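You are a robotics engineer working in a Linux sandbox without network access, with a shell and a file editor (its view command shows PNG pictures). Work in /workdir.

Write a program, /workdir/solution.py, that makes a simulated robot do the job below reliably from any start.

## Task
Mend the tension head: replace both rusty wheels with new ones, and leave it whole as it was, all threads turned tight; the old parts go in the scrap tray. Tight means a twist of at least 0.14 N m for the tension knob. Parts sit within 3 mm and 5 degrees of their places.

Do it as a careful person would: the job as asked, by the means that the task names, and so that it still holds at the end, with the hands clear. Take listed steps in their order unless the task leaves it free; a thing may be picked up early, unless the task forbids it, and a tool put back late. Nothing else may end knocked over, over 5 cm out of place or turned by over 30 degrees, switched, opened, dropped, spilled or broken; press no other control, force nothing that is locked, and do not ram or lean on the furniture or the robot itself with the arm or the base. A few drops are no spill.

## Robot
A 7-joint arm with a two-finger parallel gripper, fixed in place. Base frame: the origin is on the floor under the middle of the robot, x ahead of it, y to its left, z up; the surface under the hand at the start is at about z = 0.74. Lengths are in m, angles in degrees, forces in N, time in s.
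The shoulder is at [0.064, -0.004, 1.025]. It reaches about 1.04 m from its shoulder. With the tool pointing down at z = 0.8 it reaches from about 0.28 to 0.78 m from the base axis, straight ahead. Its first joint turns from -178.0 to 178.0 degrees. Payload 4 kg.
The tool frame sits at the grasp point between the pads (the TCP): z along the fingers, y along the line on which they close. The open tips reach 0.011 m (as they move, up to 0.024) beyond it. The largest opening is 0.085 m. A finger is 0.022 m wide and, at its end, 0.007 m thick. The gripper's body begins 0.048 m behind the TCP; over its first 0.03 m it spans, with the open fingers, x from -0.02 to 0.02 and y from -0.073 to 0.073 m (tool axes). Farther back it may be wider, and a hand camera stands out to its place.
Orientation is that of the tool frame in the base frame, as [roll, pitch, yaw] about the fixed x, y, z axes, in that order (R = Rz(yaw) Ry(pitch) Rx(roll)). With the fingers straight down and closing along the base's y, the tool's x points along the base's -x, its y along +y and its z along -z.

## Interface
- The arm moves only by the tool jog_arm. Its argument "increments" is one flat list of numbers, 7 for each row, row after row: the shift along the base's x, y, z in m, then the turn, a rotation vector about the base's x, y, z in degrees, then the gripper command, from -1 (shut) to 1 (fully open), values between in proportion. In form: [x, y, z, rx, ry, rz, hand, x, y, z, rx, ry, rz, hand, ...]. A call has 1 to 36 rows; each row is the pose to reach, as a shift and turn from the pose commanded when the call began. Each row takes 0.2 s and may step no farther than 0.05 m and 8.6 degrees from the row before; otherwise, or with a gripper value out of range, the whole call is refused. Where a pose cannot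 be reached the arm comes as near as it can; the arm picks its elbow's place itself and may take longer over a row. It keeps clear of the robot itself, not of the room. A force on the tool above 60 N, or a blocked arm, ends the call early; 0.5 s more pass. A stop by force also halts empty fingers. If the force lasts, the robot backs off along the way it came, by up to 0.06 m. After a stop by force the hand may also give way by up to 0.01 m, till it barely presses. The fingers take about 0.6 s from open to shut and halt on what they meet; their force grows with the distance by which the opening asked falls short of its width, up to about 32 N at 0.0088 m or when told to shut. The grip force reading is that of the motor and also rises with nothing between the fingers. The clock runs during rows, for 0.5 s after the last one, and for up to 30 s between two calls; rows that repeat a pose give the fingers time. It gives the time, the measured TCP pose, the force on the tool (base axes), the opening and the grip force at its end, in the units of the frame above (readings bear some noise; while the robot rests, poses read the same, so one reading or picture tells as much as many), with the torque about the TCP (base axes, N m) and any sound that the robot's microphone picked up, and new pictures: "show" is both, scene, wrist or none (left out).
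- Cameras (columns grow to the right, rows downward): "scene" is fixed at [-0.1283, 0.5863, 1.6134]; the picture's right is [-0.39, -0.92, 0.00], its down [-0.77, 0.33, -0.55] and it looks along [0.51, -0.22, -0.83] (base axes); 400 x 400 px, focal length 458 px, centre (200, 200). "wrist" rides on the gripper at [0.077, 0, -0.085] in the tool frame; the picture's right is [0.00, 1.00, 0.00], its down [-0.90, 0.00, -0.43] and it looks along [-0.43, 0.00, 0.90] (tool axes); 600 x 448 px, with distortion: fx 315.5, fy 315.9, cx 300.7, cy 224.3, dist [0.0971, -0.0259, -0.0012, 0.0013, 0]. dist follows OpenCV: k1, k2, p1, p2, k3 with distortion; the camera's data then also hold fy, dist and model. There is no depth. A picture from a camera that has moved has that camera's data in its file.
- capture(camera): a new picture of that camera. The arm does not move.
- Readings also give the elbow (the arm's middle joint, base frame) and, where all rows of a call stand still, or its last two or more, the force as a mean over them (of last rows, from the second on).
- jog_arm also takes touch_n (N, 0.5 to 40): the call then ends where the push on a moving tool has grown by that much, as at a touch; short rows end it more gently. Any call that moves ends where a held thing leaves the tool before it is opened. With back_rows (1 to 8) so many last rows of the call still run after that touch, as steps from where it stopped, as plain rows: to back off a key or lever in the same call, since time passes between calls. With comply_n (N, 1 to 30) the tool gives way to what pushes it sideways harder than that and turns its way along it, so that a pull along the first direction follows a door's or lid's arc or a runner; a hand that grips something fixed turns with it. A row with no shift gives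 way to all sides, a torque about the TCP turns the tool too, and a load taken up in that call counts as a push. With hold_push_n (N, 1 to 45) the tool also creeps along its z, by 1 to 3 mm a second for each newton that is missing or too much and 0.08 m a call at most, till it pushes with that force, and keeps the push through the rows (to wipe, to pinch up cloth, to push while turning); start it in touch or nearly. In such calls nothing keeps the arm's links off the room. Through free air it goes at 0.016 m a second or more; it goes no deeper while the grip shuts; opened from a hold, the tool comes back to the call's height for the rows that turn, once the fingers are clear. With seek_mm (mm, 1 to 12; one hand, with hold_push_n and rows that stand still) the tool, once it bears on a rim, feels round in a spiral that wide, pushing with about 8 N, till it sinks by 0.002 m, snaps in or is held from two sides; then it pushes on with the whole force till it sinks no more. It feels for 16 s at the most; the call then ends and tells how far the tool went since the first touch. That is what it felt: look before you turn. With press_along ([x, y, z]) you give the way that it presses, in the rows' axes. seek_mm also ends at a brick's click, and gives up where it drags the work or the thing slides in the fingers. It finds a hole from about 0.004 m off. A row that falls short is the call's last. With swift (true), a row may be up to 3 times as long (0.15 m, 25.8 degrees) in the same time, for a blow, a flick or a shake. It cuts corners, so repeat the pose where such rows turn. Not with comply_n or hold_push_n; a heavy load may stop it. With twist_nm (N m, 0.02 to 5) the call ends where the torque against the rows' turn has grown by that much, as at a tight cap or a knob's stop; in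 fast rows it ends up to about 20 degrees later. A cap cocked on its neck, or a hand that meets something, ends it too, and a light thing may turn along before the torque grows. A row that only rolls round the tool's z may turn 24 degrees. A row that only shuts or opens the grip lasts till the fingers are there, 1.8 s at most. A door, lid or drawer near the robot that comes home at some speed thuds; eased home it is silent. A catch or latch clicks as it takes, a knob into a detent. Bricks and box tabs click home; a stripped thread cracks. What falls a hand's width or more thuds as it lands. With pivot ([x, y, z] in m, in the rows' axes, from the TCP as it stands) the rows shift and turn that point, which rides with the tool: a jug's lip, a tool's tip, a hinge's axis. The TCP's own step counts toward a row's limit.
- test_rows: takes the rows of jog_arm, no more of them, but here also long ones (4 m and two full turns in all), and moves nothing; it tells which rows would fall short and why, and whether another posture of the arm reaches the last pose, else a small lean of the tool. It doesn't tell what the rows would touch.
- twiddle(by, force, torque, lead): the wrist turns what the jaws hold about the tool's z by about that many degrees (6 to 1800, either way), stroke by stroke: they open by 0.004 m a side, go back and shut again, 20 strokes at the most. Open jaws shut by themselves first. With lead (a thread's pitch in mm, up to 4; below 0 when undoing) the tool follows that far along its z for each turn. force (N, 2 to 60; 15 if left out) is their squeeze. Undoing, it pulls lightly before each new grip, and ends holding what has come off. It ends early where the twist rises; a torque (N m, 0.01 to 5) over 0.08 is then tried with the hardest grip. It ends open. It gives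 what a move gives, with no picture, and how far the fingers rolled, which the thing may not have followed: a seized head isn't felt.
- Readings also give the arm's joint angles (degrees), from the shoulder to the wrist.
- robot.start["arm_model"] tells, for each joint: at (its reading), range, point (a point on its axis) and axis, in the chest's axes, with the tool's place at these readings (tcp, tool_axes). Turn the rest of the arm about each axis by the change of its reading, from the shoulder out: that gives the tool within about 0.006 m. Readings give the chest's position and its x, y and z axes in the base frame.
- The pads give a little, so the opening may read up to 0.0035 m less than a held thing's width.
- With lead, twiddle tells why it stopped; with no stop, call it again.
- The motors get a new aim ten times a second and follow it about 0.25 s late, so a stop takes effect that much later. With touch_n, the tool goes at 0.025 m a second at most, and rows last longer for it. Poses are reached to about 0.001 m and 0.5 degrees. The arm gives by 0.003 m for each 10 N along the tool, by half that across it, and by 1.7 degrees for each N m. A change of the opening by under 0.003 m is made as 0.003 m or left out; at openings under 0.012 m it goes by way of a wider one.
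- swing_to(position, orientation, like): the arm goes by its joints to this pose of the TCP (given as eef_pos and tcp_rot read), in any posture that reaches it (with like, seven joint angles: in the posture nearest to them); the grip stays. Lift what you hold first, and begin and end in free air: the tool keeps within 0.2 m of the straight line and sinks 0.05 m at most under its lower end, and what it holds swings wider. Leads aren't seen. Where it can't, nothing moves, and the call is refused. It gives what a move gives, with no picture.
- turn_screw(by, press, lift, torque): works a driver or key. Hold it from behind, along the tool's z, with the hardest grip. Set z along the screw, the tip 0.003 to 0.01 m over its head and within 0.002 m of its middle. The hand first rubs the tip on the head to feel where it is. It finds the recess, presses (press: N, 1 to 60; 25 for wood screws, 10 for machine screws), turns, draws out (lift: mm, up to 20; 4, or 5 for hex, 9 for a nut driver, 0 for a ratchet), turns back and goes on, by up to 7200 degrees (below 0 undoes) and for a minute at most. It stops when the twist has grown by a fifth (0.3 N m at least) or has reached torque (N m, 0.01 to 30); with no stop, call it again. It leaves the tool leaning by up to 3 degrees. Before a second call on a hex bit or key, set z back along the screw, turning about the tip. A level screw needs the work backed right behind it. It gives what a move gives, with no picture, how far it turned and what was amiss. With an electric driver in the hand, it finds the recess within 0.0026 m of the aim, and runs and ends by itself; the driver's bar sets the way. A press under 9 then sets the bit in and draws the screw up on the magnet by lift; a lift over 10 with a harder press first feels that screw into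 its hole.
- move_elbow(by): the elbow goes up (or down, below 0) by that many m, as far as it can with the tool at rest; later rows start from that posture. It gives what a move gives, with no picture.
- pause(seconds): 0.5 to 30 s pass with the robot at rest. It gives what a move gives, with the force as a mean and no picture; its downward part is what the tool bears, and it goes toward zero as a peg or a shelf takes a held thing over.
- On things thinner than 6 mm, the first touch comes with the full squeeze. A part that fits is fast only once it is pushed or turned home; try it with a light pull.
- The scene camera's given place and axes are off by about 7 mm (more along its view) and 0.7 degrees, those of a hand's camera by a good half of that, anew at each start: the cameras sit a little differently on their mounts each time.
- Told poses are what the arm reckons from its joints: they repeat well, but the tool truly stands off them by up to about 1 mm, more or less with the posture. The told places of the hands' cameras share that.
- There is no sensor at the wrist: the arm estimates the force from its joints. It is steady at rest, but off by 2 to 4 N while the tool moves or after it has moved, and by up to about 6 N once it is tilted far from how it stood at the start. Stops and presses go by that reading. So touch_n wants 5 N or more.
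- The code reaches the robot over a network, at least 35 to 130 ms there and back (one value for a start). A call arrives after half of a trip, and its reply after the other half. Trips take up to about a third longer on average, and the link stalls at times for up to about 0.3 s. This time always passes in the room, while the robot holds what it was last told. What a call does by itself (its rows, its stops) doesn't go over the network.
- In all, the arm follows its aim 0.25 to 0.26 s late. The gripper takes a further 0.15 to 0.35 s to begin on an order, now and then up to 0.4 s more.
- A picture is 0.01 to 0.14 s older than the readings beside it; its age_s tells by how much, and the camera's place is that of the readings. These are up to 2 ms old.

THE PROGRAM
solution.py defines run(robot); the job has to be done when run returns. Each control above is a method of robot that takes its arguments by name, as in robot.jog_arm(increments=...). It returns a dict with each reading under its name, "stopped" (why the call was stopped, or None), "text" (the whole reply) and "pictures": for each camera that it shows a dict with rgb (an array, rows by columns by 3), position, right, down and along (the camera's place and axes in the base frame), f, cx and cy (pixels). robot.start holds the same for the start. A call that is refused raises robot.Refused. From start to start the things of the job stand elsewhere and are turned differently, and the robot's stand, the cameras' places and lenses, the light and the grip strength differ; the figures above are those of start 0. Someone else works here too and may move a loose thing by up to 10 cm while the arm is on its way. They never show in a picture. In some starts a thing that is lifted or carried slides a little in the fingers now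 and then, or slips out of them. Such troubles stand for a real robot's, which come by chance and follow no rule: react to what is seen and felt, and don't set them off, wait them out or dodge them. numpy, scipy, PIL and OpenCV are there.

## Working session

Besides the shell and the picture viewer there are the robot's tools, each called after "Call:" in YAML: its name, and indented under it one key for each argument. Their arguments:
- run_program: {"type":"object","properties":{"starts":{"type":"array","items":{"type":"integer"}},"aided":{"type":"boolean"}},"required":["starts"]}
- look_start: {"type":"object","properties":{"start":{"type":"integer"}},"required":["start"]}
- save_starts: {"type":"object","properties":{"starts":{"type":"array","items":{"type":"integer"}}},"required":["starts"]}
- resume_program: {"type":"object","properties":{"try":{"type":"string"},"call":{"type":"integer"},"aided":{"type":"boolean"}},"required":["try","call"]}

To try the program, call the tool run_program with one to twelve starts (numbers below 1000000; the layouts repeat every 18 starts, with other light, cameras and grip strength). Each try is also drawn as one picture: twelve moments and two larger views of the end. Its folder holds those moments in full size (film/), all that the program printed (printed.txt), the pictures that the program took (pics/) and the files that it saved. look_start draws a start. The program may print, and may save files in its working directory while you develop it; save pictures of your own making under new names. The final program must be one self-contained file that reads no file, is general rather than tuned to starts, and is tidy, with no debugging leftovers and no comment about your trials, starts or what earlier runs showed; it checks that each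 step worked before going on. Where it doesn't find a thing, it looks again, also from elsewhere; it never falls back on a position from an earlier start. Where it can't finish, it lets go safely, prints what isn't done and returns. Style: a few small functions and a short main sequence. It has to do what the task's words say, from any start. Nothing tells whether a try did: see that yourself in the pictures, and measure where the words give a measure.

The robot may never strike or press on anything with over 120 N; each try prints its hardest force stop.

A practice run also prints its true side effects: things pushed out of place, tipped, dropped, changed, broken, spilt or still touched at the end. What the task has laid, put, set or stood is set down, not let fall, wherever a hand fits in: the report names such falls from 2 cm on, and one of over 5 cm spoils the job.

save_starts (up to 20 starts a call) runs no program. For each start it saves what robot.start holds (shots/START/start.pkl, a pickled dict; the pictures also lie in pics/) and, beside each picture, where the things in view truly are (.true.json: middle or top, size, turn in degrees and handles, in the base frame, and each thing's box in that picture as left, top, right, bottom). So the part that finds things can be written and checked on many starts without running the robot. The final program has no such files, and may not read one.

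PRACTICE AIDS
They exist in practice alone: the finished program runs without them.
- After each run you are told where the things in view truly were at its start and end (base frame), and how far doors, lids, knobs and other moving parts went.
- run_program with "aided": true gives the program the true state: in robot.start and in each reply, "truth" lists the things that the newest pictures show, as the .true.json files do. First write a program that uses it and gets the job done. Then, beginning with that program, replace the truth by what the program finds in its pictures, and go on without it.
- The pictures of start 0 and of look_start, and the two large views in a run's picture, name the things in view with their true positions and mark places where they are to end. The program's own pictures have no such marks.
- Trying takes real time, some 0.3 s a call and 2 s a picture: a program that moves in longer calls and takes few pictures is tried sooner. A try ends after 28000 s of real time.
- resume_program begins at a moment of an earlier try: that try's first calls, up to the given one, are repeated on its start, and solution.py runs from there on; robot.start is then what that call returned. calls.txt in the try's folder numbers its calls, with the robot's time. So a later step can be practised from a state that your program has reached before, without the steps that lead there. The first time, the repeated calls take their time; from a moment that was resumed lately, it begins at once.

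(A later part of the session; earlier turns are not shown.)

```bash
cd /workdir && ls && cat main.py
```

```text
lib0.py
m.png
m2.png
m_scene.png
m_wrist.png
main.py
mont.py
mount0.npy
mount1.npy
mount10.npy
mount11.npy
mount2.npy
mount3.npy
mount4.npy
mount5.npy
mount6.npy
mount7.npy
mount8.npy
mount9.npy
pics
runs
shots
solution.py
start0
tab.py
tail.py
trace.txt
v1.py
v2.py
v3.py
"""Mend the tension head: swap its two rusty wheels for new ones."""
from collections import namedtuple

import cv2
import numpy as np
from scipy import ndimage
from scipy.optimize import least_squares
from scipy.spatial.transform import Rotation

# Heights in the base frame and sizes of the tension head (m).
TABLE = 0.74
TRAY_FLOOR = TABLE + 0.004
TRAY_RIM = TABLE + 0.027
PLATE = TABLE + 0.034
POST_TIP = TABLE + 0.1015
THREAD_START = TABLE + 0.094
KNOB_TOP = TABLE + 0.108
PLATE_HALF = np.array([0.14, 0.044])
POSTS = (np.arange(4) - 1.5) * 0.068
BORE = 0.0032
LEAD_MM = 1.0
TWIST = 0.25

# Fingertip heights for travelling, and the lane in front of the head.
LOW = TABLE + 0.045
CLEAR = KNOB_TOP + 0.012
SURVEY = TABLE + 0.28
LANE = -0.11

# The arm and its hand.
UP = np.array([0.0, 0.0, 1.0])
SHOULDER = np.array([0.06, 0.0, 1.025])
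REACH = 0.73
TIP = 0.024
WRIST_TO_TIP = 0.334
FULL_OPEN = 0.085
BITE = 0.002


# ---------------------------------------------------------------- pictures

def channels(img):
    return np.moveaxis(img + 4.0, -1, 0)


def is_blue(img):
    r, g, b = channels(img)
    return (b > 1.45 * g) & (b > 1.8 * r)


def is_bluish(img):
    r, g, b = channels(img)
    return b > 1.35 * r


def is_red(img):
    r, g, b = channels(img)
    return (r > 1.9 * g) & (b > 0.72 * g) & (r > 60)


def is_rusty(img):
    r, g, b = channels(img)
    return (r > 1.4 * g) & (b < 0.8 * g)


def is_pale(img):
    r, g, b = channels(img)
    return (r < 1.3 * b) & (b < 1.3 * r) & (g > 55)


def is_black(img):
    return img.max(-1) < 75


Part = namedtuple("Part", "name radius height seat colour bored")
KNOB = Part("tension knob", 0.013, 0.02, THREAD_START, is_blue, False)
BARREL = Part("spring barrel", 0.0095, 0.02, TABLE + 0.068, is_black, True)
DISC = Part("pressure disc", 0.0135, 0.01, TABLE + 0.058, is_pale, True)
OLD_WHEEL = Part("rusty wheel", 0.018, 0.01, TABLE + 0.048, is_rusty, True)
NEW_WHEEL = Part("new wheel", 0.018, 0.01, TABLE + 0.048, is_pale, True)


class Trouble(Exception):
    """A step has not worked."""


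class Slipped(Trouble):
    """The part has left the fingers."""


def at(xy, z):
    return np.array([xy[0], xy[1], z])


def heading(v):
    return np.degrees(np.arctan2(v[1], v[0]))


def wrap(angle):
    return (angle + 180) % 360 - 180


def project(pic, mount, points):
    """Pixel columns and rows of points; mount corrects the camera's place and axes."""
    axes = np.column_stack([pic["right"], pic["down"], pic["along"]])
    eye = pic["position"] + axes @ mount[:3]
    local = (points - eye) @ axes @ Rotation.from_rotvec(mount[3:]).as_matrix()
    x, y = np.moveaxis(local[..., :2] / np.maximum(local[..., 2:], 1e-3), -1, 0)
    k1, k2, p1, p2, k3 = pic.get("dist", np.zeros(5))
    r2 = np.minimum(x * x + y * y, 2.0)
    k = 1 + r2 * (k1 + r2 * (k2 + r2 * k3))
    col = pic["cx"] + pic["f"] * (x * k + 2 * p1 * x * y + p2 * (r2 + 2 * x * x))
    row = pic["cy"] + pic.get("fy", pic["f"]) * (y * k + p1 * (r2 + 2 * y * y) + 2 * p2 * x * y)
    return col, row


class View:
    """A picture; gap is the free width between the fingers, None if nothing is hidden."""

    def __init__(self, pic, mount=np.zeros(6), gap=None):
        self.pic, self.mount, self.gap = pic, mount, gap
        self.rgb = pic["rgb"].astype(np.float32)

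    def sample(self, xy, z):
        """The colours at a grid of points of the level z, and which of them are in sight."""
        col, row = project(self.pic, self.mount, np.dstack([xy, np.full(xy.shape[:2], z)]))
        height, width = self.rgb.shape[:2]
        seen = (col > 2) & (col < width - 3) & (row > 2) & (row < height - 3)
        if self.gap is not None:
            between = (row < 380) & (abs(col - self.pic["cx"]) < self.gap * 1100 - 8)
            seen &= between | (row < (250 if self.gap else 225))
        img = cv2.remap(self.rgb, col.astype(np.float32), row.astype(np.float32),
                        cv2.INTER_LINEAR, borderMode=cv2.BORDER_REPLICATE)
        return img, seen

    def share(self, colour, centre, z, inner, outer):
        """The share of a ring round centre that has the colour."""
        angle = np.linspace(0, 2 * np.pi, 48, endpoint=False)
        ring = np.linspace(inner, outer, 4)[:, None, None] * np.column_stack([np.cos(angle), np.sin(angle)])
        img, seen = self.sample(centre[:2] + ring, z)
        return (colour(img) & seen).sum() / max(seen.sum(), 24)


def grid(centre, half, step):
    ticks = np.arange(-round(half / step), round(half / step) + 1) * step
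    return np.dstack(np.meshgrid(centre[0] + ticks, centre[1] + ticks))


def kernel_polar(radius):
    ticks = np.arange(-int(radius) - 4, int(radius) + 5)
    x, y = np.meshgrid(ticks, ticks)
    return np.hypot(x, y), np.arctan2(y, x)


def weighted(field, kernel):
    return cv2.filter2D(field.astype(np.float32), -1, kernel.astype(np.float32))


def disc_mean(field, radius):
    inside = kernel_polar(radius)[0] <= radius
    return weighted(field, inside / inside.sum())


def roundness(img, seen, radius):
    """How well the edges round each pixel form a circle of that radius, up to 1."""
    light = cv2.GaussianBlur(np.log(img + 20), (0, 0), 0.8)
    gx, gy = cv2.Sobel(light, -1, 1, 0, scale=1 / 8), cv2.Sobel(light, -1, 0, 1, scale=1 / 8)
    xx, yy, xy = (gx * gx).sum(2), (gy * gy).sum(2), (gx * gy).sum(2)
    trust = seen / (xx + yy + 0.05 ** 2)
    r, angle = kernel_polar(radius)
    ring = np.exp(-0.5 * (r - radius) ** 2)
    ring /= ring.sum()
    return (weighted((xx - yy) * trust, ring * np.cos(2 * angle))
            + weighted(2 * xy * trust, ring * np.sin(2 * angle)))


def peaks(score, xy, least):
    """The local maxima over least as (score, place), the best first."""
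    tops = (score == ndimage.maximum_filter(score, 9)) & (score > least)
    step, found = xy[0, 1, 0] - xy[0, 0, 0], []
    for i, j in np.argwhere(tops[1:-1, 1:-1]) + 1:
        shift = [(a - c) / min(2 * (a - 2 * b + c), -1e-9)
                 for a, b, c in (score[i, j - 1:j + 2], score[i - 1:i + 2, j])]
        found.append((score[i, j], xy[i, j] + step * np.array(shift)))
    return sorted(found, key=lambda peak: -peak[0])


def find_faces(view, part, centre, top, within, step=0.0005, least=0.45, bore=True):
    """Places near centre where the round top face of the part shows at the level top."""
    xy = grid(centre, within + part.radius + 6 * step, step)
    img, seen = view.sample(xy, top)
    score = roundness(img, seen, part.radius / step)
    if bore and part.bored and part is not BARREL:
        score = (2 * score + roundness(img, seen, BORE / step)) / 3
    return [place for _, place in peaks(score, xy, least)
            if np.linalg.norm(place - centre[:2]) <= within
            and view.share(part.colour, place, top, 0.005, part.radius - 0.002) > 0.6]


def find_row(view):
    """Rough places of four blue knobs in a row, or None."""
    step, pitch = 0.002, POSTS[1] - POSTS[0]
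    xy = grid(SHOULDER, 0.9, step)
    img, seen = view.sample(xy, KNOB_TOP - 0.006)
    r, g, b = channels(img)
    blue = np.clip((b - np.maximum(g, r)) / (b + g + 22) / 0.12 - 1, 0, 1) * seen
    score = disc_mean(blue, 0.012 / step) - disc_mean(blue, 0.034 / step)
    spots = [place for _, place in peaks(score, xy, 0.35)[:30]]
    best, best_row = 0.6, None
    for i, a in enumerate(spots):
        for c in spots[:i]:
            span = np.linalg.norm(c - a)
            gaps = round(span / pitch)
            if not 1 <= gaps <= 3 or abs(span - gaps * pitch) > 0.008:
                continue
            for first in range(4 - gaps):
                row = (a + c) / 2 + np.outer(np.arange(4) - first - gaps / 2, (c - a) / span * pitch)
                fit = ndimage.map_coordinates(score, ((row - xy[0, 0]) / step).T[::-1], order=1).mean()
                if fit > best:
                    best, best_row = fit, row
    return best_row


# ---------------------------------------------------------------- the hand

def upright(yaw):
    """The tool pointing down, with its camera side toward the heading yaw."""
    return Rotation.from_euler("xyz", [180, 0, yaw], degrees=True)


def lean_to_reach(tip):
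    """The outward lean, as a rotation, without which the fingertips would not get there."""
    out = at(tip - SHOULDER, 0)
    far = np.linalg.norm(out)
    for lean in np.radians(np.arange(0, 35, 0.5)):
        rise = tip[2] + WRIST_TO_TIP * np.cos(lean) - SHOULDER[2]
        if np.hypot(far - WRIST_TO_TIP * np.sin(lean), rise) <= REACH:
            return Rotation.from_rotvec(np.cross(out / far, UP) * lean)
    raise Trouble("a place is out of reach")


class Hand:
    """Moves the point between the shut fingertips and keeps track of what is held."""

    def __init__(self, robot):
        self.robot, self.mount, self.jaw, self.load = robot, np.zeros(6), FULL_OPEN, None
        self.aim, self.aim_rot = np.zeros(3), Rotation.identity()
        self.read(robot.start, 1.0)

    def read(self, reply, trust):
        """Take in a reply; trust is how far the commanded pose is now the measured one."""
        self.reply, self.opening = reply, reply["opening"]
        self.rot = Rotation.from_euler("xyz", reply["tcp_rot"], degrees=True)
        self.tip = reply["eef_pos"] + self.rot.apply(TIP * UP)
        self.yaw = heading(self.rot.apply([1, 0, 0]))
        self.aim = self.aim + trust * (self.tip - self.aim)
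        self.aim_rot = (self.rot * self.aim_rot.inv()) ** trust * self.aim_rot
        if self.load and not self.holds(self.load):
            part, self.load = self.load, None
            raise Slipped(f"the {part.name} slipped out")

    def holds(self, part):
        return -0.004 < self.opening - 2 * part.radius < 0.003

    def jog(self, poses, **options):
        """Run through poses (tip, rotation); True if the arm was stopped on the way."""
        start, back = self.aim - self.aim_rot.apply(TIP * UP), self.aim_rot.inv()
        rows = [[*(tip - rot.apply(TIP * UP) - start), *(rot * back).as_rotvec(degrees=True),
                 2 * self.jaw / FULL_OPEN - 1] for tip, rot in poses]
        reply = self.robot.jog_arm(increments=np.ravel(rows).tolist(), show="none", **options)
        self.aim, self.aim_rot = poses[-1]
        short = np.linalg.norm(reply["eef_pos"] - start - rows[-1][:3]) > 0.003
        self.read(reply, 1.0 if reply["stopped"] or short else 0.3)
        return bool(reply["stopped"])

    def turn_to(self, yaw, tip):
        """The turn to that heading that keeps the last joint within its range."""
        turn = wrap(yaw - heading(self.aim_rot.apply([1, 0, 0])))
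        swing = wrap(heading(tip - SHOULDER) - heading(self.tip - SHOULDER))
        joint = self.reply["joint angles"][6] - swing + turn
        return turn - 360 * np.sign(joint) if abs(joint) > 180 else turn

    def go(self, tip, yaw=None, rot=None, step=0.04, touch=None):
        """Move in a straight line; True if a touch ended the move."""
        if rot is None:
            rot = lean_to_reach(tip) * upright(self.yaw if yaw is None else yaw)
        turn = self.turn_to(heading(rot.apply([1, 0, 0])), tip)
        start, start_rot = self.aim, self.aim_rot
        tilt = rot * (Rotation.from_euler("z", turn, degrees=True) * start_rot).inv()
        angle = abs(turn) + np.degrees(tilt.magnitude())
        count = max(1, int(np.ceil(max(np.linalg.norm(tip - start) / step, angle / 8))))
        poses = [(start + t * (tip - start),
                  tilt ** t * Rotation.from_euler("z", t * turn, degrees=True) * start_rot)
                 for t in np.arange(1, count + 1) / count]
        per_call = 36 if angle < 170 else 20
        for first in range(0, count, per_call):
            if self.jog(poses[first:first + per_call], **({"touch_n": touch} if touch else {})):
                if touch:
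                    return True
                raise Trouble(f"the arm was stopped: {self.reply['stopped']}")
        return False

    def rise(self, z, step=0.02):
        if self.aim[2] < z - 0.002:
            self.go(at(self.aim, z), step=step)

    def lower(self, target, rot):
        """Feel the way down to target; the height by which it stays short."""
        for _ in range(3):
            before = self.tip[2]
            if not self.go(target, rot=rot, step=0.0025, touch=6):
                break
            if self.tip[2] - target[2] < 0.006 or before - self.tip[2] < 0.001:
                break
        return self.tip[2] - target[2]

    def seek(self):
        """Feel round for the post with the bore of the held part, and push it down."""
        self.jog([(self.aim, self.aim_rot)] * 3, hold_push_n=8, seek_mm=5)
        self.read(self.reply, 1.0)

    def set_jaw(self, width):
        self.jaw, self.load = min(width, FULL_OPEN), None
        self.jog([(self.aim, self.aim_rot)])

    def open_for(self, part):
        self.set_jaw(2 * part.radius + 0.014)

    def grip(self, part):
        self.set_jaw(0.0)
        if not self.holds(part):
            self.open_for(part)
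            raise Slipped(f"the fingers did not close on the {part.name}")
        self.load = part

    def twiddle(self, by, **options):
        """Turn the knob; why it stopped, or None."""
        self.load = None
        self.read(self.robot.twiddle(by=by, lead=LEAD_MM * np.sign(by), **options), 1.0)
        if self.holds(KNOB):
            self.jaw, self.load = 0.0, KNOB
        else:
            self.jaw = 2 * KNOB.radius + 0.014
        return self.reply["stopped"]

    def look(self):
        pic = self.robot.capture(camera="wrist")["pictures"]["wrist"]
        return View(pic, self.mount, 0.0 if self.load else self.opening)

    def offset_of_load(self):
        """Where the held part shows, from where it ought to; None if it is not made out."""
        view = View(self.look().pic, self.mount)
        face = self.tip - self.rot.apply(UP) * (self.load.height - BITE)
        found = find_faces(view, self.load, face, face[2], 0.008, least=0.3)
        return found[0] - face[:2] if found else None


# ---------------------------------------------------------------- the bench

class Head:
    """The tension head's frame: u along the posts, n away from the robot."""

    def __init__(self, row):
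        self.centre = row.mean(0)
        u = (row[-1] - row[0]) / np.linalg.norm(row[-1] - row[0])
        self.axes = np.array([u, [-u[1], u[0]]])
        self.axes *= np.sign(self.axes[1] @ self.centre)
        self.facing = heading(self.axes[1])
        self.yaw = self.facing + 90
        self.posts = [self.world(u, 0) for u in POSTS]

    def world(self, u, n):
        return self.centre + np.array([u, n]) @ self.axes

    def local(self, xy):
        return (xy[..., :2] - self.centre) @ self.axes.T
< truncated lines 408-472 >
...u1, n1) = head.local(hand.aim), head.local(xy)
    route = [hand.aim[:2], xy[:2]]
    if abs(u1 - u0) > 0.1 or abs(wrap(yaw - hand.yaw)) > 20 and n0 > LANE and hand.aim[2] < CLEAR - 0.005:
        route[1:1] = [head.world(u0, min(n0, LANE)), head.world(u1, min(n1, LANE))]
    for leg, (a, b) in enumerate(zip(route, route[1:])):
        level = max(z, CLEAR if head.gap(np.linspace(a, b, 20)).min() < 0.085 else LOW)
        if abs(hand.aim[2] - level) > 0.003:
            hand.go(at(a, level), step=0.02 if hand.load else 0.04)
        turning = leg == 1 or len(route) == 2
        if turning or np.linalg.norm(b - a) > 0.001:
            hand.go(at(b, level), yaw if turning else None, step=0.03)


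def survey(hand, head, near):
    """Views of the bench from high up, the first of them from over near."""
    first = head.local(near)[0]
    for u in [first] + sorted((-0.28, 0.0, 0.28), key=lambda u: abs(u - first)):
        hand.rise(CLEAR)
        travel(hand, head, head.world(u, -0.04), hand.yaw, CLEAR)
        hand.go(at(hand.aim, SURVEY), head.facing)
        yield hand.look()


def roomiest_yaw(head, xy, z, shunned=()):
    """The heading of the hand that keeps it best off the head and the board behind it."""
    outline = np.array([[x, side * y, h] for side in (-1, 1) for x, y, h in (
        (0.011, 0.03, 0), (-0.011, 0.03, 0), (0, 0.06, 0.05), (0, 0.073, 0.07),
        (0.06, 0.045, 0.09), (0.1, 0.045, 0.09), (0.08, 0, 0.09))])
    lean = lean_to_reach(at(xy, z)).magnitude()

    def room(yaw):
        points = at(xy, z) + Rotation.from_euler("z", yaw, degrees=True).apply(outline)
        (u, n), h = head.local(points).T, points[:, 2]
        stacks = np.min([np.linalg.norm(points[:, :2] - post, axis=1) for post in head.posts], 0) - 0.018
        plate = np.maximum(abs(u) - PLATE_HALF[0], abs(n) - PLATE_HALF[1])
        board = np.maximum(abs(u) - 0.3, 0.05 + (h - TABLE) / 2 - n)
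        free = np.minimum.reduce([np.maximum(stacks, h - KNOB_TOP), np.maximum(plate, h - PLATE + 0.01), board])
        slant = lean * abs(np.sin(np.radians(yaw - heading(at(xy, z) - SHOULDER))))
        tried = any(abs(wrap(2 * (yaw - other))) < 60 for other in shunned)
        return min(free.min(), 0.02) - 0.1 * slant - 1e-5 * abs(yaw - head.yaw) - 0.03 * tried

    return max(head.facing + np.arange(-120, 121, 15), key=room)


def support(view, head, xy, part):
    """The level on which a loose part at xy stands."""
    if head.covers(xy):
        return PLATE
    ring = (xy, TRAY_FLOOR, part.radius + 0.006, part.radius + 0.012)
    on_tray = view.share(is_bluish, *ring) + view.share(is_red, *ring) > 0.45
    return TRAY_FLOOR if on_tray else TABLE


def spot_part(view, head, part, near, within, step=0.0005):
    """Places (x, y, foot) of such parts that stand loose near a point, the nearest first."""
    places = []
    for level in (TABLE + 0.002, PLATE):
        for xy in find_faces(view, part, near, level + part.height, within, step):
            foot = support(view, head, xy, part)
            on_post = min(np.linalg.norm(xy - post) for post in head.posts) < 0.022
            if abs(foot - level) < 0.01 and not on_post:
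                places += [at(p, foot) for p in find_faces(view, part, xy, foot + part.height, 0.006)[:1]]
    return sorted(places, key=lambda place: np.linalg.norm(place[:2] - near[:2]))


def hover_over(hand, head, part, near, shunned):
    """Look from just above near; the part's place and the heading to take it with, or None."""
    for _ in range(3):
        yaw = roomiest_yaw(head, near, near[2], shunned)
        travel(hand, head, near, yaw, near[2] + 0.06)
        places = spot_part(hand.look(), head, part, near, 0.12)
        if not places:
            return None
        if np.linalg.norm(places[0] - near) < 0.015:
            return places[0], yaw
        near = places[0]
    return None


def locate(hand, head, part, near, shunned):
    """Find a loose part where it is expected, else anywhere on the bench."""
    found = near is not None and hover_over(hand, head, part, near, shunned)
    if found:
        return found
    start = head.world(0.28, 0) if near is None else near
    for view in survey(hand, head, start):
        for place in spot_part(view, head, part, hand.tip, 0.4, 0.001)[:3]:
            found = hover_over(hand, head, part, place, shunned)
            if found:
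                return found
    raise Trouble(f"no {part.name} was found")


def close_on(hand, part, place, yaw):
    """Go down round a part whose foot is at place and grip it."""
    rot = lean_to_reach(place) * upright(yaw)
    slant = 0.025 * abs(rot.apply([0, 1, 0])[2]) + 0.011 * abs(rot.apply([1, 0, 0])[2])
    target = place + UP * (BITE + slant)
    hand.go(target + UP * (part.height + 0.006), rot=rot, step=0.015)
    if hand.lower(target, rot) > 0.003:
        raise Slipped(f"the fingers did not get down round the {part.name}")
    hand.grip(part)


def pick_up(hand, head, part, near):
    """Take a loose part and lift it to the travelling height."""
    shunned = []
    for _ in range(5):
        hand.open_for(part)
        near, yaw = locate(hand, head, part, near, shunned)
        try:
            close_on(hand, part, near, yaw)
        except Slipped as why:
            print(f"{why}; looking again")
            shunned.append(yaw)
            hand.rise(near[2] + 0.05)
        else:
            return hand.rise(near[2] + 0.04, step=0.01)
    raise Trouble(f"the {part.name} could not be picked up")


def free_place(view, floor, levels, room, wanted, allowed=None):
    """The point nearest to wanted with nothing but floor within room of it, or None."""
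    step = 0.002
    xy = grid(wanted, 0.2, step)
    free = np.ones(xy.shape[:2], bool)
    for level in levels:
        img, seen = view.sample(xy, level)
        free &= ~ndimage.binary_opening(~floor(cv2.blur(img, (2, 2)), xy, seen), iterations=1) & seen
    good = ndimage.distance_transform_edt(np.pad(free, 1))[1:-1, 1:-1] * step >= room
    places = xy[good if allowed is None else good & allowed(xy)]
    return min(places, key=lambda place: np.linalg.norm(place - wanted), default=None)


def bare_wood(head):
    """A test for the colour of the table, learnt from the strip in front of the head."""
    def test(img, xy, seen):
        n = head.local(xy)[..., 1]
        strip = seen & (n < -0.06) & (n > -0.16)
        if not strip.any():
            return strip
        light = img.sum(2, keepdims=True) + 1
        tint = np.linalg.norm(img / light - np.median((img / light)[strip], 0), axis=2)
        wooden = np.median(img[strip], 0) @ [1, 0, -1.1] > 0
        return (tint < 0.035) & (light[..., 0] > 0.5 * np.median(light[strip])) & wooden
    return test


def set_down(hand, place, yaw):
    """Lower the held part till it stands, let go and lift the hand off."""
    part, rot = hand.load, lean_to_reach(place) * upright(yaw)
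    hand.go(place + UP * 0.016, rot=rot, step=0.01)
    hand.lower(place - UP * 0.004, rot)
    place = at(hand.tip, place[2])
    hand.open_for(part)
    hand.rise(place[2] + 0.05)
    return place


def park(hand, head):
    """Stand the held part on a bare spot of the table in front of the head."""
    here = np.clip(head.local(hand.aim)[0], -0.15, 0.3)
    for shift in (0, 0.06, -0.06, 0.12, -0.12, 0.18, -0.18):
        lane = head.world(here + shift, LANE)
        travel(hand, head, lane, head.yaw, CLEAR)
        spot = free_place(hand.look(), bare_wood(head), [TABLE], 0.04, lane,
                          lambda xy: abs(head.local(xy)[..., 1] - LANE + 0.02) < 0.03)
        if spot is not None:
            hand.go(at(spot, LOW), step=0.02)
            return set_down(hand, at(spot, TABLE), head.yaw)
    raise Trouble("there is no bare spot on the table")


def scrap_floor(img, xy, seen):
    """The scrap tray with its lettering, but without what lies in it."""
    red = ndimage.binary_opening(is_red(img) & seen, iterations=2)
    return ndimage.binary_closing(red, iterations=6) & ~(is_rusty(img) & ~red)


def scrap_place(view, near):
    """A free place in the scrap tray, on the robot's side of it, or None."""
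    for room in (0.036, 0.028):
        spot = free_place(view, scrap_floor, [TRAY_FLOOR, TRAY_RIM], room, near)
        if spot is not None:
            return spot
    return None


def find_scrap(hand, head):
    for view in survey(hand, head, head.world(-0.28, 0)):
        xy = grid(hand.tip, 0.45, 0.004)
        img, seen = view.sample(xy, TRAY_RIM)
        red = disc_mean(is_red(img) & seen, 10)
        if red.max() > 0.6:
            return xy[red > 0.9 * red.max()].mean(0)
    raise Trouble("the scrap tray was not found")


def discard(hand, head, tray):
    """Lay the held wheel in the scrap tray."""
    inward = (SHOULDER[:2] - tray) / np.linalg.norm(SHOULDER[:2] - tray)
    ahead = -head.axes[0]
    for back, side in ((0.05, 0), (0.0, 0), (0.12, 0), (0.05, 0.08), (-0.06, 0)):
        travel(hand, head, tray - back * ahead - (0.02 + side) * head.axes[1], head.yaw, CLEAR)
        spot = scrap_place(hand.look(), tray + 0.03 * inward - 0.05 * ahead)
        if spot is not None:
            hand.go(at(spot, LOW), head.yaw, step=0.02)
            return set_down(hand, at(spot, TRAY_FLOOR), head.yaw)
    raise Trouble("there is no free place in the scrap tray")


# ---------------------------------------------------------------- the posts

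def sits_on(view, part, post, foot, within=0.004):
    """The place where the part shows on the post, or None."""
    found = find_faces(view, part, post, foot + part.height, within, least=0.3, bore=False)
    return found[0] if found else None


def look_at_post(hand, head, post):
    travel(hand, head, post, head.yaw, CLEAR + 0.01)
    return hand.look()


def unscrew(hand, head, post):
    """Turn the knob off its thread; it ends in the fingers."""
    hand.open_for(KNOB)
    close_on(hand, KNOB, at(post, KNOB_TOP - KNOB.height), head.yaw)
    for _ in range(8):
        hand.twiddle(-720, force=60)
        if hand.load:
            return
        hand.go(at(post, min(hand.tip[2], THREAD_START + BITE)), step=0.005)
    raise Trouble("the knob does not come off")


def lift_off(hand, head, part, post):
    """Take the uppermost part off the post."""
    if part is KNOB:
        unscrew(hand, head, post)
    else:
        hand.open_for(part)
        close_on(hand, part, at(post, part.seat), head.yaw)
    hand.go(at(hand.aim, POST_TIP + 0.008), rot=hand.aim_rot, step=0.005)
    hand.rise(CLEAR)


def slide_on(hand, head, post):
    """Lower the held part over the post to its seat; True if it got there."""
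    part, rot = hand.load, upright(head.yaw)
    slack = 0.0035 if part is KNOB else 0.006
    hand.go(at(post, POST_TIP + 0.008), rot=rot, step=0.005)
    for _ in range(3):
        hand.lower(at(hand.aim if hand.tip[2] < POST_TIP - 0.003 else post, part.seat - 0.003), rot)
        if hand.tip[2] - BITE - part.seat < slack:
            return True
        hand.seek()
    return False


def twist_felt(hand):
    """Grip the knob and turn it on in small steps; the greatest twist that it bore."""
    rest = []
    for _ in range(3):
        hand.jog([(hand.aim, hand.aim_rot)] * 2)
        rest.append(hand.reply["moment"][2])
    hand.grip(KNOB)
    twist = 0.0
    for _ in range(15):
        hand.jog([(hand.aim, Rotation.from_euler("z", -1.5, degrees=True) * hand.aim_rot)] * 3)
        twist = max(twist, hand.reply["moment"][2] - np.mean(rest))
        if twist >= TWIST:
            break
    hand.open_for(KNOB)
    return twist


def tighten(hand, head, post):
    """Screw the knob down; the twist that it ends with."""
    twist = 0.0
    for _ in range(8):
        stopped = hand.twiddle(720, force=20, torque=TWIST)
        hand.open_for(KNOB)
        hand.go(at(post, max(hand.tip[2], KNOB_TOP - KNOB.height + BITE)), head.yaw if stopped else None, step=0.005)
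        twist = twist_felt(hand) if stopped else 0.0
        if twist >= TWIST:
            break
    return twist


def take_off(hand, head, part, post, put_away):
    """Move a part from its post to where put_away lays it; its place there."""
    dropped = None
    for _ in range(6):
        try:
            if sits_on(look_at_post(hand, head, post), part, post, part.seat, 0.006) is not None:
                lift_off(hand, head, part, post)
            elif dropped is None:
                raise Trouble(f"the {part.name} is not on its post")
            else:
                pick_up(hand, head, part, dropped)
            return put_away()
        except Slipped as why:
            print(f"{why}; trying again")
            dropped = at(hand.tip, TABLE)
            hand.open_for(part)
            hand.rise(CLEAR)
    raise Trouble(f"the {part.name} could not be taken off")


def put_on(hand, head, part, post, place):
    """Fetch a loose part and seat it on the post; a knob stays in the fingers."""
    for _ in range(8):
        try:
            pick_up(hand, head, part, place)
            leaning = hand.rot.apply(UP)[2] > -np.cos(np.radians(4))
            travel(hand, head, post, head.yaw)
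            offset = hand.offset_of_load()
            if leaning or offset is None or np.linalg.norm(offset) > 0.003 or not slide_on(hand, head, post):
                print(f"taking a new hold of the {part.name}")
                hand.rise(CLEAR, step=0.005)
                place = park(hand, head)
                continue
            if part is KNOB:
                return
        except Slipped as why:
            print(f"{why}; trying again")
        place = at(hand.tip, TABLE)
        hand.open_for(part)
        hand.rise(CLEAR)
        if sits_on(look_at_post(hand, head, post), part, post, part.seat) is not None:
            return
    raise Trouble(f"the {part.name} could not be put on")


def mend(hand, head, post):
    """Strip one post, swap its wheel and build it up again."""
    seated = KNOB_TOP - KNOB.height
    post = sits_on(look_at_post(hand, head, post), KNOB, post, seated)
    if post is None:
        raise Trouble("the knob was not made out")
    parked = {part: take_off(hand, head, part, post, lambda: park(hand, head)) for part in (KNOB, BARREL, DISC)}
    tray = find_scrap(hand, head)
    take_off(hand, head, OLD_WHEEL, post, lambda: discard(hand, head, tray))
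    for part in (NEW_WHEEL, DISC, BARREL, KNOB):
        put_on(hand, head, part, post, parked.get(part))
    twist = tighten(hand, head, post)
    hand.rise(CLEAR)
    if twist < TWIST or sits_on(look_at_post(hand, head, post), KNOB, post, seated, 0.0015) is None:
        raise Trouble("the knob is not down and tight")
    print(f"wheel replaced; its knob bears a twist of {twist:.2f} N m")


def run(robot):
    hand = Hand(robot)
    try:
        head, rusty = measure_head(hand)
        for post in rusty:
            mend(hand, head, post)
    except Trouble as why:
        print(f"not done: {why}")
    hand.rise(CLEAR + 0.03)
```

```bash
cd /workdir && cat tail.py && cat mont.py && ls runs
```

```text
# ======== development only
import pickle as _pk, traceback as _tb
_log=open('trace.txt','w',buffering=1)
def _w(*a): print(*a,file=_log)
def _f(v):
    if isinstance(v,np.ndarray): return str(np.round(v,4).tolist())
    if isinstance(v,(float,np.floating)): return str(round(float(v),4))
    if isinstance(v,Part): return v.name
    if isinstance(v,(list,tuple)): return '('+','.join(_f(x) for x in v)+')'
    if isinstance(v,(Hand,Head,View,Rotation)) or callable(v): return '.'
    return str(v)
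class _Proxy:
    def __init__(s,r): s._r=r; s.start=r.start; s.Refused=r.Refused; s.n=0; s.known=set(); s.pics=[]
    def __getattr__(s,name):
        fn=getattr(s._r,name)
        def call(**k):
            o=fn(**k); s.n+=1
            kk={a:b for a,b in k.items() if a not in('increments','show')}
            if name=='capture':
                new=[]
                for t in o.get('truth') or []:
                    key=(t['name'],tuple(t.get('centre',t.get('top'))),t.get('tilt'))
                    if key not in s.known: s.known.add(key); new.append(f"{key[0]}{list(key[1])}y{t.get('yaw')}t{key[2]}")
                p=o['pictures'][k['camera']]; cv2.imwrite(f'c{s.n:04d}.png',p['rgb'][...,::-1])
                s.pics.append((s.n,{a:b for a,b in p.items() if a!='rgb'},s.last,o.get('truth'))); _pk.dump(s.pics,open('pics.pkl','wb'))
                _w(f'   #{s.n} capture',*new)
            else:
                s.last={a:o[a] for a in('eef_pos','tcp_rot','opening')}
                extra=[l for l in o['text'].split('\n') if not l.startswith(('t:','eef_pos','tcp_rot','wrist_force','moment','opening','finger_force','joint','elbow','chest','mean f'))]
                _w(f"   #{s.n} {name}{kk or ''} t={o['t']} p={o['eef_pos']} r={o['tcp_rot']} F={o['wrist_force']} Mz={o['moment'][2]} w={o['opening']} j={o['joint angles'][3]},{o['joint angles'][6]}",*[e[:150] for e in extra])
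            return o
        return call
def _wrap(owner,name):
    fn=owner[name] if isinstance(owner,dict) else getattr(owner,name)
    def g(*a,**k):
        _w('>',name,*[_f(x) for x in a if _f(x)!='.'])
        try: r=fn(*a,**k)
        except Exception as e: _w('<',name,'RAISED',repr(e)); raise
        _w('<',name,_f(r)); return r
    if isinstance(owner,dict): owner[name]=g
    else: setattr(owner,name,g)
for _n in 'fit_head measure_head hover_over locate pick_up set_down park find_scrap discard sits_on unscrew lift_off slide_on twist_felt tighten take_off put_on mend stand_up close_on spot_part'.split():
    if _n in globals(): _wrap(globals(),_n)
_wrap(Hand,'offset_of_load')
_run=run; _print=print
def print(*a,**k):
    _print(*a,**k)
    if not k: _print('PRINT',*a,file=_log)
def run(robot):
    _run(_Proxy(robot))
import sys,glob
from PIL import Image, ImageDraw
def mont(files,out,cols=3,scale=1.0,crop=None):
    ims=[Image.open(f).convert('RGB') for f in files]
    if crop: ims=[i.crop(crop) for i in ims]
    ims=[i.resize((int(i.width*scale),int(i.height*scale)),Image.LANCZOS) for i in ims]
    w=max(i.width for i in ims);h=max(i.height for i in ims)
    W=Image.new('RGB',(w*cols,h*((len(ims)+cols-1)//cols)))
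    for k,i in enumerate(ims):
        ImageDraw.Draw(i).text((3,3),files[k].split('/')[-1][:-4],fill=(255,255,0))
        W.paste(i,((k%cols)*w,(k//cols)*h))
    W.save(out)
if __name__=='__main__':
    mont(sys.argv[4:],sys.argv[1],int(sys.argv[2]),float(sys.argv[3]))
002_start7
003_start0
004_start0
005_start0
006_start0
007_start0
008_start0
009_start0
009_start1
009_start10
009_start11
009_start2
009_start3
009_start4
009_start5
009_start6
009_start7
009_start8
009_start9
```

```bash
cd /workdir && sed -n 404,478p main.py
```

```text
    sightings = [(view.pic, u, np.array(project(view.pic, view.mount, at(place, KNOB_TOP))))
                 for view in views for u, post in zip(POSTS, head.posts)
                 for place in find_faces(view, KNOB, post, KNOB_TOP, 0.02, least=0.5)[:1]]
    if len(sightings) < 8:
        raise Trouble("the knobs were not made out")

    def knob(x, u):
        return x[6:8] + u * np.array([np.cos(x[8]), np.sin(x[8])])

    def misfit(x):
        errors = [project(pic, x[:6], at(knob(x, u), KNOB_TOP)) - px for pic, u, px in sightings]
        return np.concatenate([*errors, x[:3] / 0.008, x[3:6] / 0.016])

    guess = [0] * 6 + [*head.centre, np.radians(heading(head.axes[0]))]
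    x = least_squares(misfit, guess, loss="soft_l1", x_scale=0.001).x
    return Head(np.array([knob(x, u) for u in POSTS])), x[:6]


def measure_head(hand):
    """The head, and those of its posts that bear a rusty wheel."""
    head = sight_head(hand)
    hand.go(at(head.world(0, -0.05), SURVEY), head.facing)
    views = [hand.look()]
    row = find_row(views[0])
    head = head if row is None else Head(row)
    for turn, height in ((0, 0.08), (-90, 0.08), (90, 0.08), (90, 0.03)):
        hand.go(at(head.centre, KNOB_TOP + height), head.facing + turn)
        views.append(hand.look())
    head, hand.mount = fit_head(views, head)
    views = [View(view.pic, hand.mount, view.gap) for view in views]
    top = OLD_WHEEL.seat + OLD_WHEEL.height
    rust = [max(view.share(is_rusty, post, top, 0.015, 0.017) for view in views) for post in head.posts]
    return head, [head.posts[i] for i in sorted(np.argsort(rust)[-2:]) if rust[i] > 0.2]


def travel(hand, head, xy, yaw, z=LOW):
    """Bring the fingertips over xy, by way of the lane and high enough where the head is."""
    (u0, n0), (u1, n1) = head.local(hand.aim), head.local(xy)
    route = [hand.aim[:2], xy[:2]]
    if abs(u1 - u0) > 0.1 or abs(wrap(yaw - hand.yaw)) > 20 and n0 > LANE and hand.aim[2] < CLEAR - 0.005:
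        route[1:1] = [head.world(u0, min(n0, LANE)), head.world(u1, min(n1, LANE))]
    for leg, (a, b) in enumerate(zip(route, route[1:])):
        level = max(z, CLEAR if head.gap(np.linspace(a, b, 20)).min() < 0.085 else LOW)
        if abs(hand.aim[2] - level) > 0.003:
            hand.go(at(a, level), step=0.02 if hand.load else 0.04)
        turning = leg == 1 or len(route) == 2
        if turning or np.linalg.norm(b - a) > 0.001:
            hand.go(at(b, level), yaw if turning else None, step=0.03)


def survey(hand, head, near):
    """Views of the bench from high up, the first of them from over near."""
    first = head.local(near)[0]
    for u in [first] + sorted((-0.28, 0.0, 0.28), key=lambda u: abs(u - first)):
        hand.rise(CLEAR)
        travel(hand, head, head.world(u, -0.04), hand.yaw, CLEAR)
        hand.go(at(hand.aim, SURVEY), head.facing)
        yield hand.look()


def roomiest_yaw(head, xy, z, shunned=()):
    """The heading of the hand that keeps it best off the head and the board behind it."""
    outline = np.array([[x, side * y, h] for side in (-1, 1) for x, y, h in (
        (0.011, 0.03, 0), (-0.011, 0.03, 0), (0, 0.06, 0.05), (0, 0.073, 0.07),
        (0.06, 0.045, 0.09), (0.1, 0.045, 0.09), (0.08, 0, 0.09))])
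    lean = lean_to_reach(at(xy, z)).magnitude()

    def room(yaw):
        points = at(xy, z) + Rotation.from_euler("z", yaw, degrees=True).apply(outline)
        (u, n), h = head.local(points).T, points[:, 2]
        stacks = np.min([np.linalg.norm(points[:, :2] - post, axis=1) for post in head.posts], 0) - 0.018
        plate = np.maximum(abs(u) - PLATE_HALF[0], abs(n) - PLATE_HALF[1])
        board = np.maximum(abs(u) - 0.3, 0.05 + (h - TABLE) / 2 - n)
        free = np.minimum.reduce([np.maximum(stacks, h - KNOB_TOP), np.maximum(plate, h - PLATE + 0.01), board])
        slant = lean * abs(np.sin(np.radians(yaw - heading(at(xy, z) - SHOULDER))))
```

Call:
run_program:
  starts: [0,1,4,6]
  aided: true

```text
start 0: the program ran to its end; ended at 1313 s after 383 calls; force stops 0; side effects: none; picture: runs/010_start0/film.png
truly, at the start (base frame, m): tension wheel middle [0.588, 0.211, 0.749], turned -148.0 degrees; pressure disc middle [0.331, 0.475, 0.803], turned -45.0 degrees; spring barrel middle [0.331, 0.475, 0.818], turned -45.0 degrees; tension wheel middle [0.379, 0.427, 0.793], turned -45.0 degrees; pressure disc middle [0.379, 0.427, 0.803], turned -45.0 degrees; spring barrel middle [0.379, 0.427, 0.818], turned -45.0 degrees; tension wheel middle [0.631, 0.144, 0.749], turned -148.0 degrees; pressure disc middle [0.427, 0.379, 0.803], turned -45.0 degrees; spring barrel middle [0.427, 0.379, 0.818], turned -45.0 degrees; tension wheel middle [0.475, 0.331, 0.793], turned -45.0 degrees; pressure disc middle [0.475, 0.331, 0.803], turned -45.0 degrees; spring barrel middle [0.475, 0.331, 0.818], turned -45.0 degrees; tension knob middle [0.331, 0.475, 0.838], turned -45.0 degrees; tension knob middle [0.379, 0.427, 0.838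], turned -45.0 degrees; tension knob middle [0.427, 0.379, 0.838], turned -45.0 degrees; tension knob middle [0.475, 0.331, 0.838], turned -45.0 degrees
truly, at the end (base frame, m): tension wheel middle [0.331, 0.475, 0.793], turned -132.0 degrees; pressure disc middle [0.331, 0.476, 0.803], turned -45.0 degrees; spring barrel middle [0.331, 0.475, 0.818], turned -45.0 degrees; tension wheel middle [0.379, 0.427, 0.793], turned -45.0 degrees; pressure disc middle [0.379, 0.427, 0.803], turned -45.0 degrees; spring barrel middle [0.379, 0.427, 0.818], turned -45.0 degrees; tension wheel middle [0.427, 0.379, 0.793], turned -153.0 degrees; pressure disc middle [0.427, 0.379, 0.803], turned -51.0 degrees; spring barrel middle [0.427, 0.379, 0.818], turned -45.0 degrees; tension wheel middle [0.475, 0.331, 0.793], turned -45.0 degrees; pressure disc middle [0.475, 0.331, 0.803], turned -45.0 degrees; spring barrel middle [0.475, 0.331, 0.818], turned -45.0 degrees; tension knob middle [0.331, 0.475, 0.838], turned -30.0 degrees; tension knob middle [0.379, 0.427, 0.838], turned -45.0 degrees; tension knob middle [0.427, 0.379, 0.839], turned -45.0 degrees; tension knob middle [0.475, 0.331, 0.838], turned -45.0 degrees
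wheel replaced; its knob bears a twist of 0.27 N m
wheel replaced; its knob bears a twist of 0.26 N m

start 1: the program ran to its end; ended at 1322 s after 384 calls; force stops 0; side effects: none; picture: runs/010_start1/film.png
truly, at the start (base frame, m): tension wheel middle [0.55, 0.318, 0.749], turned -129.0 degrees; pressure disc middle [0.402, 0.617, 0.803], turned -45.0 degrees; spring barrel middle [0.402, 0.617, 0.818], turned -45.0 degrees; tension wheel middle [0.45, 0.569, 0.793], turned -45.0 degrees; pressure disc middle [0.45, 0.569, 0.803], turned -45.0 degrees; spring barrel middle [0.45, 0.569, 0.818], turned -45.0 degrees; tension wheel middle [0.612, 0.268, 0.749], turned -129.0 degrees; pressure disc middle [0.498, 0.521, 0.803], turned -45.0 degrees; spring barrel middle [0.498, 0.521, 0.818], turned -45.0 degrees; tension wheel middle [0.546, 0.472, 0.793], turned -45.0 degrees; pressure disc middle [0.546, 0.472, 0.803], turned -45.0 degrees; spring barrel middle [0.546, 0.472, 0.818], turned -45.0 degrees; tension knob middle [0.402, 0.617, 0.838], turned -45.0 degrees; tension knob middle [0.45, 0.569, 0.838], turned -45.0 degrees; tension knob middle [0.498, 0.521, 0.838], turned -45.0 degrees; tension knob middle [0.546, 0.472, 0.838], turned -45.0 degrees
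truly, at the end (base frame, m): tension wheel middle [0.497, 0.521, 0.793], turned -129.0 degrees; pressure disc middle [0.402, 0.617, 0.803], turned -45.0 degrees; spring barrel middle [0.402, 0.616, 0.818], turned -45.0 degrees; tension wheel middle [0.45, 0.569, 0.793], turned -45.0 degrees; pressure disc middle [0.45, 0.569, 0.803], turned -45.0 degrees; spring barrel middle [0.45, 0.569, 0.818], turned -45.0 degrees; tension wheel middle [0.402, 0.617, 0.793], turned -128.0 degrees; pressure disc middle [0.498, 0.521, 0.803], turned -45.0 degrees; spring barrel middle [0.498, 0.521, 0.818], turned -45.0 degrees; tension wheel middle [0.546, 0.472, 0.793], turned -45.0 degrees; pressure disc middle [0.546, 0.472, 0.803], turned -45.0 degrees; spring barrel middle [0.546, 0.472, 0.818], turned -45.0 degrees; tension knob middle [0.402, 0.617, 0.838], turned -45.0 degrees; tension knob middle [0.45, 0.569, 0.838], turned -45.0 degrees; tension knob middle [0.498, 0.521, 0.838], turned -31.0 degrees; tension knob middle [0.546, 0.472, 0.838], turned -45.0 degrees
wheel replaced; its knob bears a twist of 0.62 N m
wheel replaced; its knob bears a twist of 0.46 N m

start 4: the program ran to its end; ended at 1334 s after 393 calls; force stops 0; side effects: none; picture: runs/010_start4/film.png
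truly, at the start (base frame, m): tension wheel middle [0.706, 0.171, 0.749], turned -98.0 degrees; pressure disc middle [0.472, 0.475, 0.803], turned -45.0 degrees; spring barrel middle [0.472, 0.475, 0.818], turned -45.0 degrees; tension wheel middle [0.52, 0.427, 0.793], turned -45.0 degrees; pressure disc middle [0.52, 0.427, 0.803], turned -45.0 degrees; spring barrel middle [0.52, 0.427, 0.818], turned -45.0 degrees; tension wheel middle [0.785, 0.161, 0.749], turned -98.0 degrees; pressure disc middle [0.568, 0.379, 0.803], turned -45.0 degrees; spring barrel middle [0.568, 0.379, 0.818], turned -45.0 degrees; tension wheel middle [0.617, 0.331, 0.793], turned -45.0 degrees; pressure disc middle [0.617, 0.331, 0.803], turned -45.0 degrees; spring barrel middle [0.617, 0.331, 0.818], turned -45.0 degrees; tension knob middle [0.472, 0.475, 0.838], turned -45.0 degrees; tension knob middle [0.52, 0.427, 0.838], turned -45.0 degrees; tension knob middle [0.568, 0.379, 0.838], turned -45.0 degrees; tension knob middle [0.617, 0.331, 0.838], turned -45.0 degrees
truly, at the end (base frame, m): tension wheel middle [0.472, 0.476, 0.793], turned -98.0 degrees; pressure disc middle [0.472, 0.476, 0.803], turned -45.0 degrees; spring barrel middle [0.473, 0.475, 0.818], turned -45.0 degrees; tension wheel middle [0.52, 0.427, 0.793], turned -45.0 degrees; pressure disc middle [0.52, 0.427, 0.803], turned -45.0 degrees; spring barrel middle [0.52, 0.427, 0.818], turned -45.0 degrees; tension wheel middle [0.568, 0.38, 0.793], turned 25.0 degrees; pressure disc middle [0.569, 0.379, 0.803], turned -45.0 degrees; spring barrel middle [0.569, 0.379, 0.818], turned -45.0 degrees; tension wheel middle [0.617, 0.331, 0.793], turned -45.0 degrees; pressure disc middle [0.617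, 0.331, 0.803], turned -45.0 degrees; spring barrel middle [0.617, 0.331, 0.818], turned -45.0 degrees; tension knob middle [0.472, 0.475, 0.839], turned -61.0 degrees; tension knob middle [0.52, 0.427, 0.838], turned -45.0 degrees; tension knob middle [0.568, 0.379, 0.839], turned -29.0 degrees; tension knob middle [0.617, 0.331, 0.838], turned -45.0 degrees
the fingers did not close on the tension knob; looking again
wheel replaced; its knob bears a twist of 0.39 N m
wheel replaced; its knob bears a twist of 0.25 N m

start 6: the program ran to its end; ended at 1331 s after 383 calls; force stops 0; side effects: none; picture: runs/010_start6/film.png
truly, at the start (base frame, m): tension wheel middle [0.528, 0.305, 0.749], turned -122.0 degrees; pressure disc middle [0.225, 0.511, 0.803], turned -45.0 degrees; spring barrel middle [0.225, 0.511, 0.818], turned -45.0 degrees; tension wheel middle [0.273, 0.463, 0.793], turned -45.0 degrees; pressure disc middle [0.273, 0.463, 0.803], turned -45.0 degrees; spring barrel middle [0.273, 0.463, 0.818], turned -45.0 degrees; tension wheel middle [0.596, 0.262, 0.749], turned -122.0 degrees; pressure disc middle [0.321, 0.414, 0.803], turned -45.0 degrees; spring barrel middle [0.321, 0.414, 0.818], turned -45.0 degrees; tension wheel middle [0.369, 0.366, 0.793], turned -45.0 degrees; pressure disc middle [0.369, 0.366, 0.803], turned -45.0 degrees; spring barrel middle [0.369, 0.366, 0.818], turned -45.0 degrees; tension knob middle [0.225, 0.511, 0.838], turned -45.0 degrees; tension knob middle [0.273, 0.463, 0.838], turned -45.0 degrees; tension knob middle [0.321, 0.414, 0.838], turned -45.0 degrees; tension knob middle [0.369, 0.366, 0.838], turned -45.0 degrees
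truly, at the end (base frame, m): tension wheel middle [0.224, 0.511, 0.793], turned 89.0 degrees; pressure disc middle [0.225, 0.511, 0.803], turned -45.0 degrees; spring barrel middle [0.225, 0.511, 0.818], turned -45.0 degrees; tension wheel middle [0.273, 0.463, 0.793], turned -45.0 degrees; pressure disc middle [0.273, 0.463, 0.803], turned -45.0 degrees; spring barrel middle [0.273, 0.463, 0.818], turned -45.0 degrees; tension wheel middle [0.321, 0.414, 0.793], turned 62.0 degrees; pressure disc middle [0.321, 0.415, 0.803], turned -75.0 degrees; spring barrel middle [0.321, 0.414, 0.818], turned -45.0 degrees; tension wheel middle [0.369, 0.366, 0.793], turned -45.0 degrees; pressure disc middle [0.369, 0.366, 0.803], turned -45.0 degrees; spring barrel middle [0.369, 0.366, 0.818], turned -45.0 degrees; tension knob middle [0.225, 0.511, 0.839], turned -44.0 degrees; tension knob middle [0.273, 0.463, 0.838], turned -45.0 degrees; tension knob middle [0.321, 0.414, 0.838], turned -46.0 degrees; tension knob middle [0.369, 0.366, 0.838], turned -45.0 degrees
wheel replaced; its knob bears a twist of 0.41 N m
wheel replaced; its knob bears a twist of 0.43 N m
```

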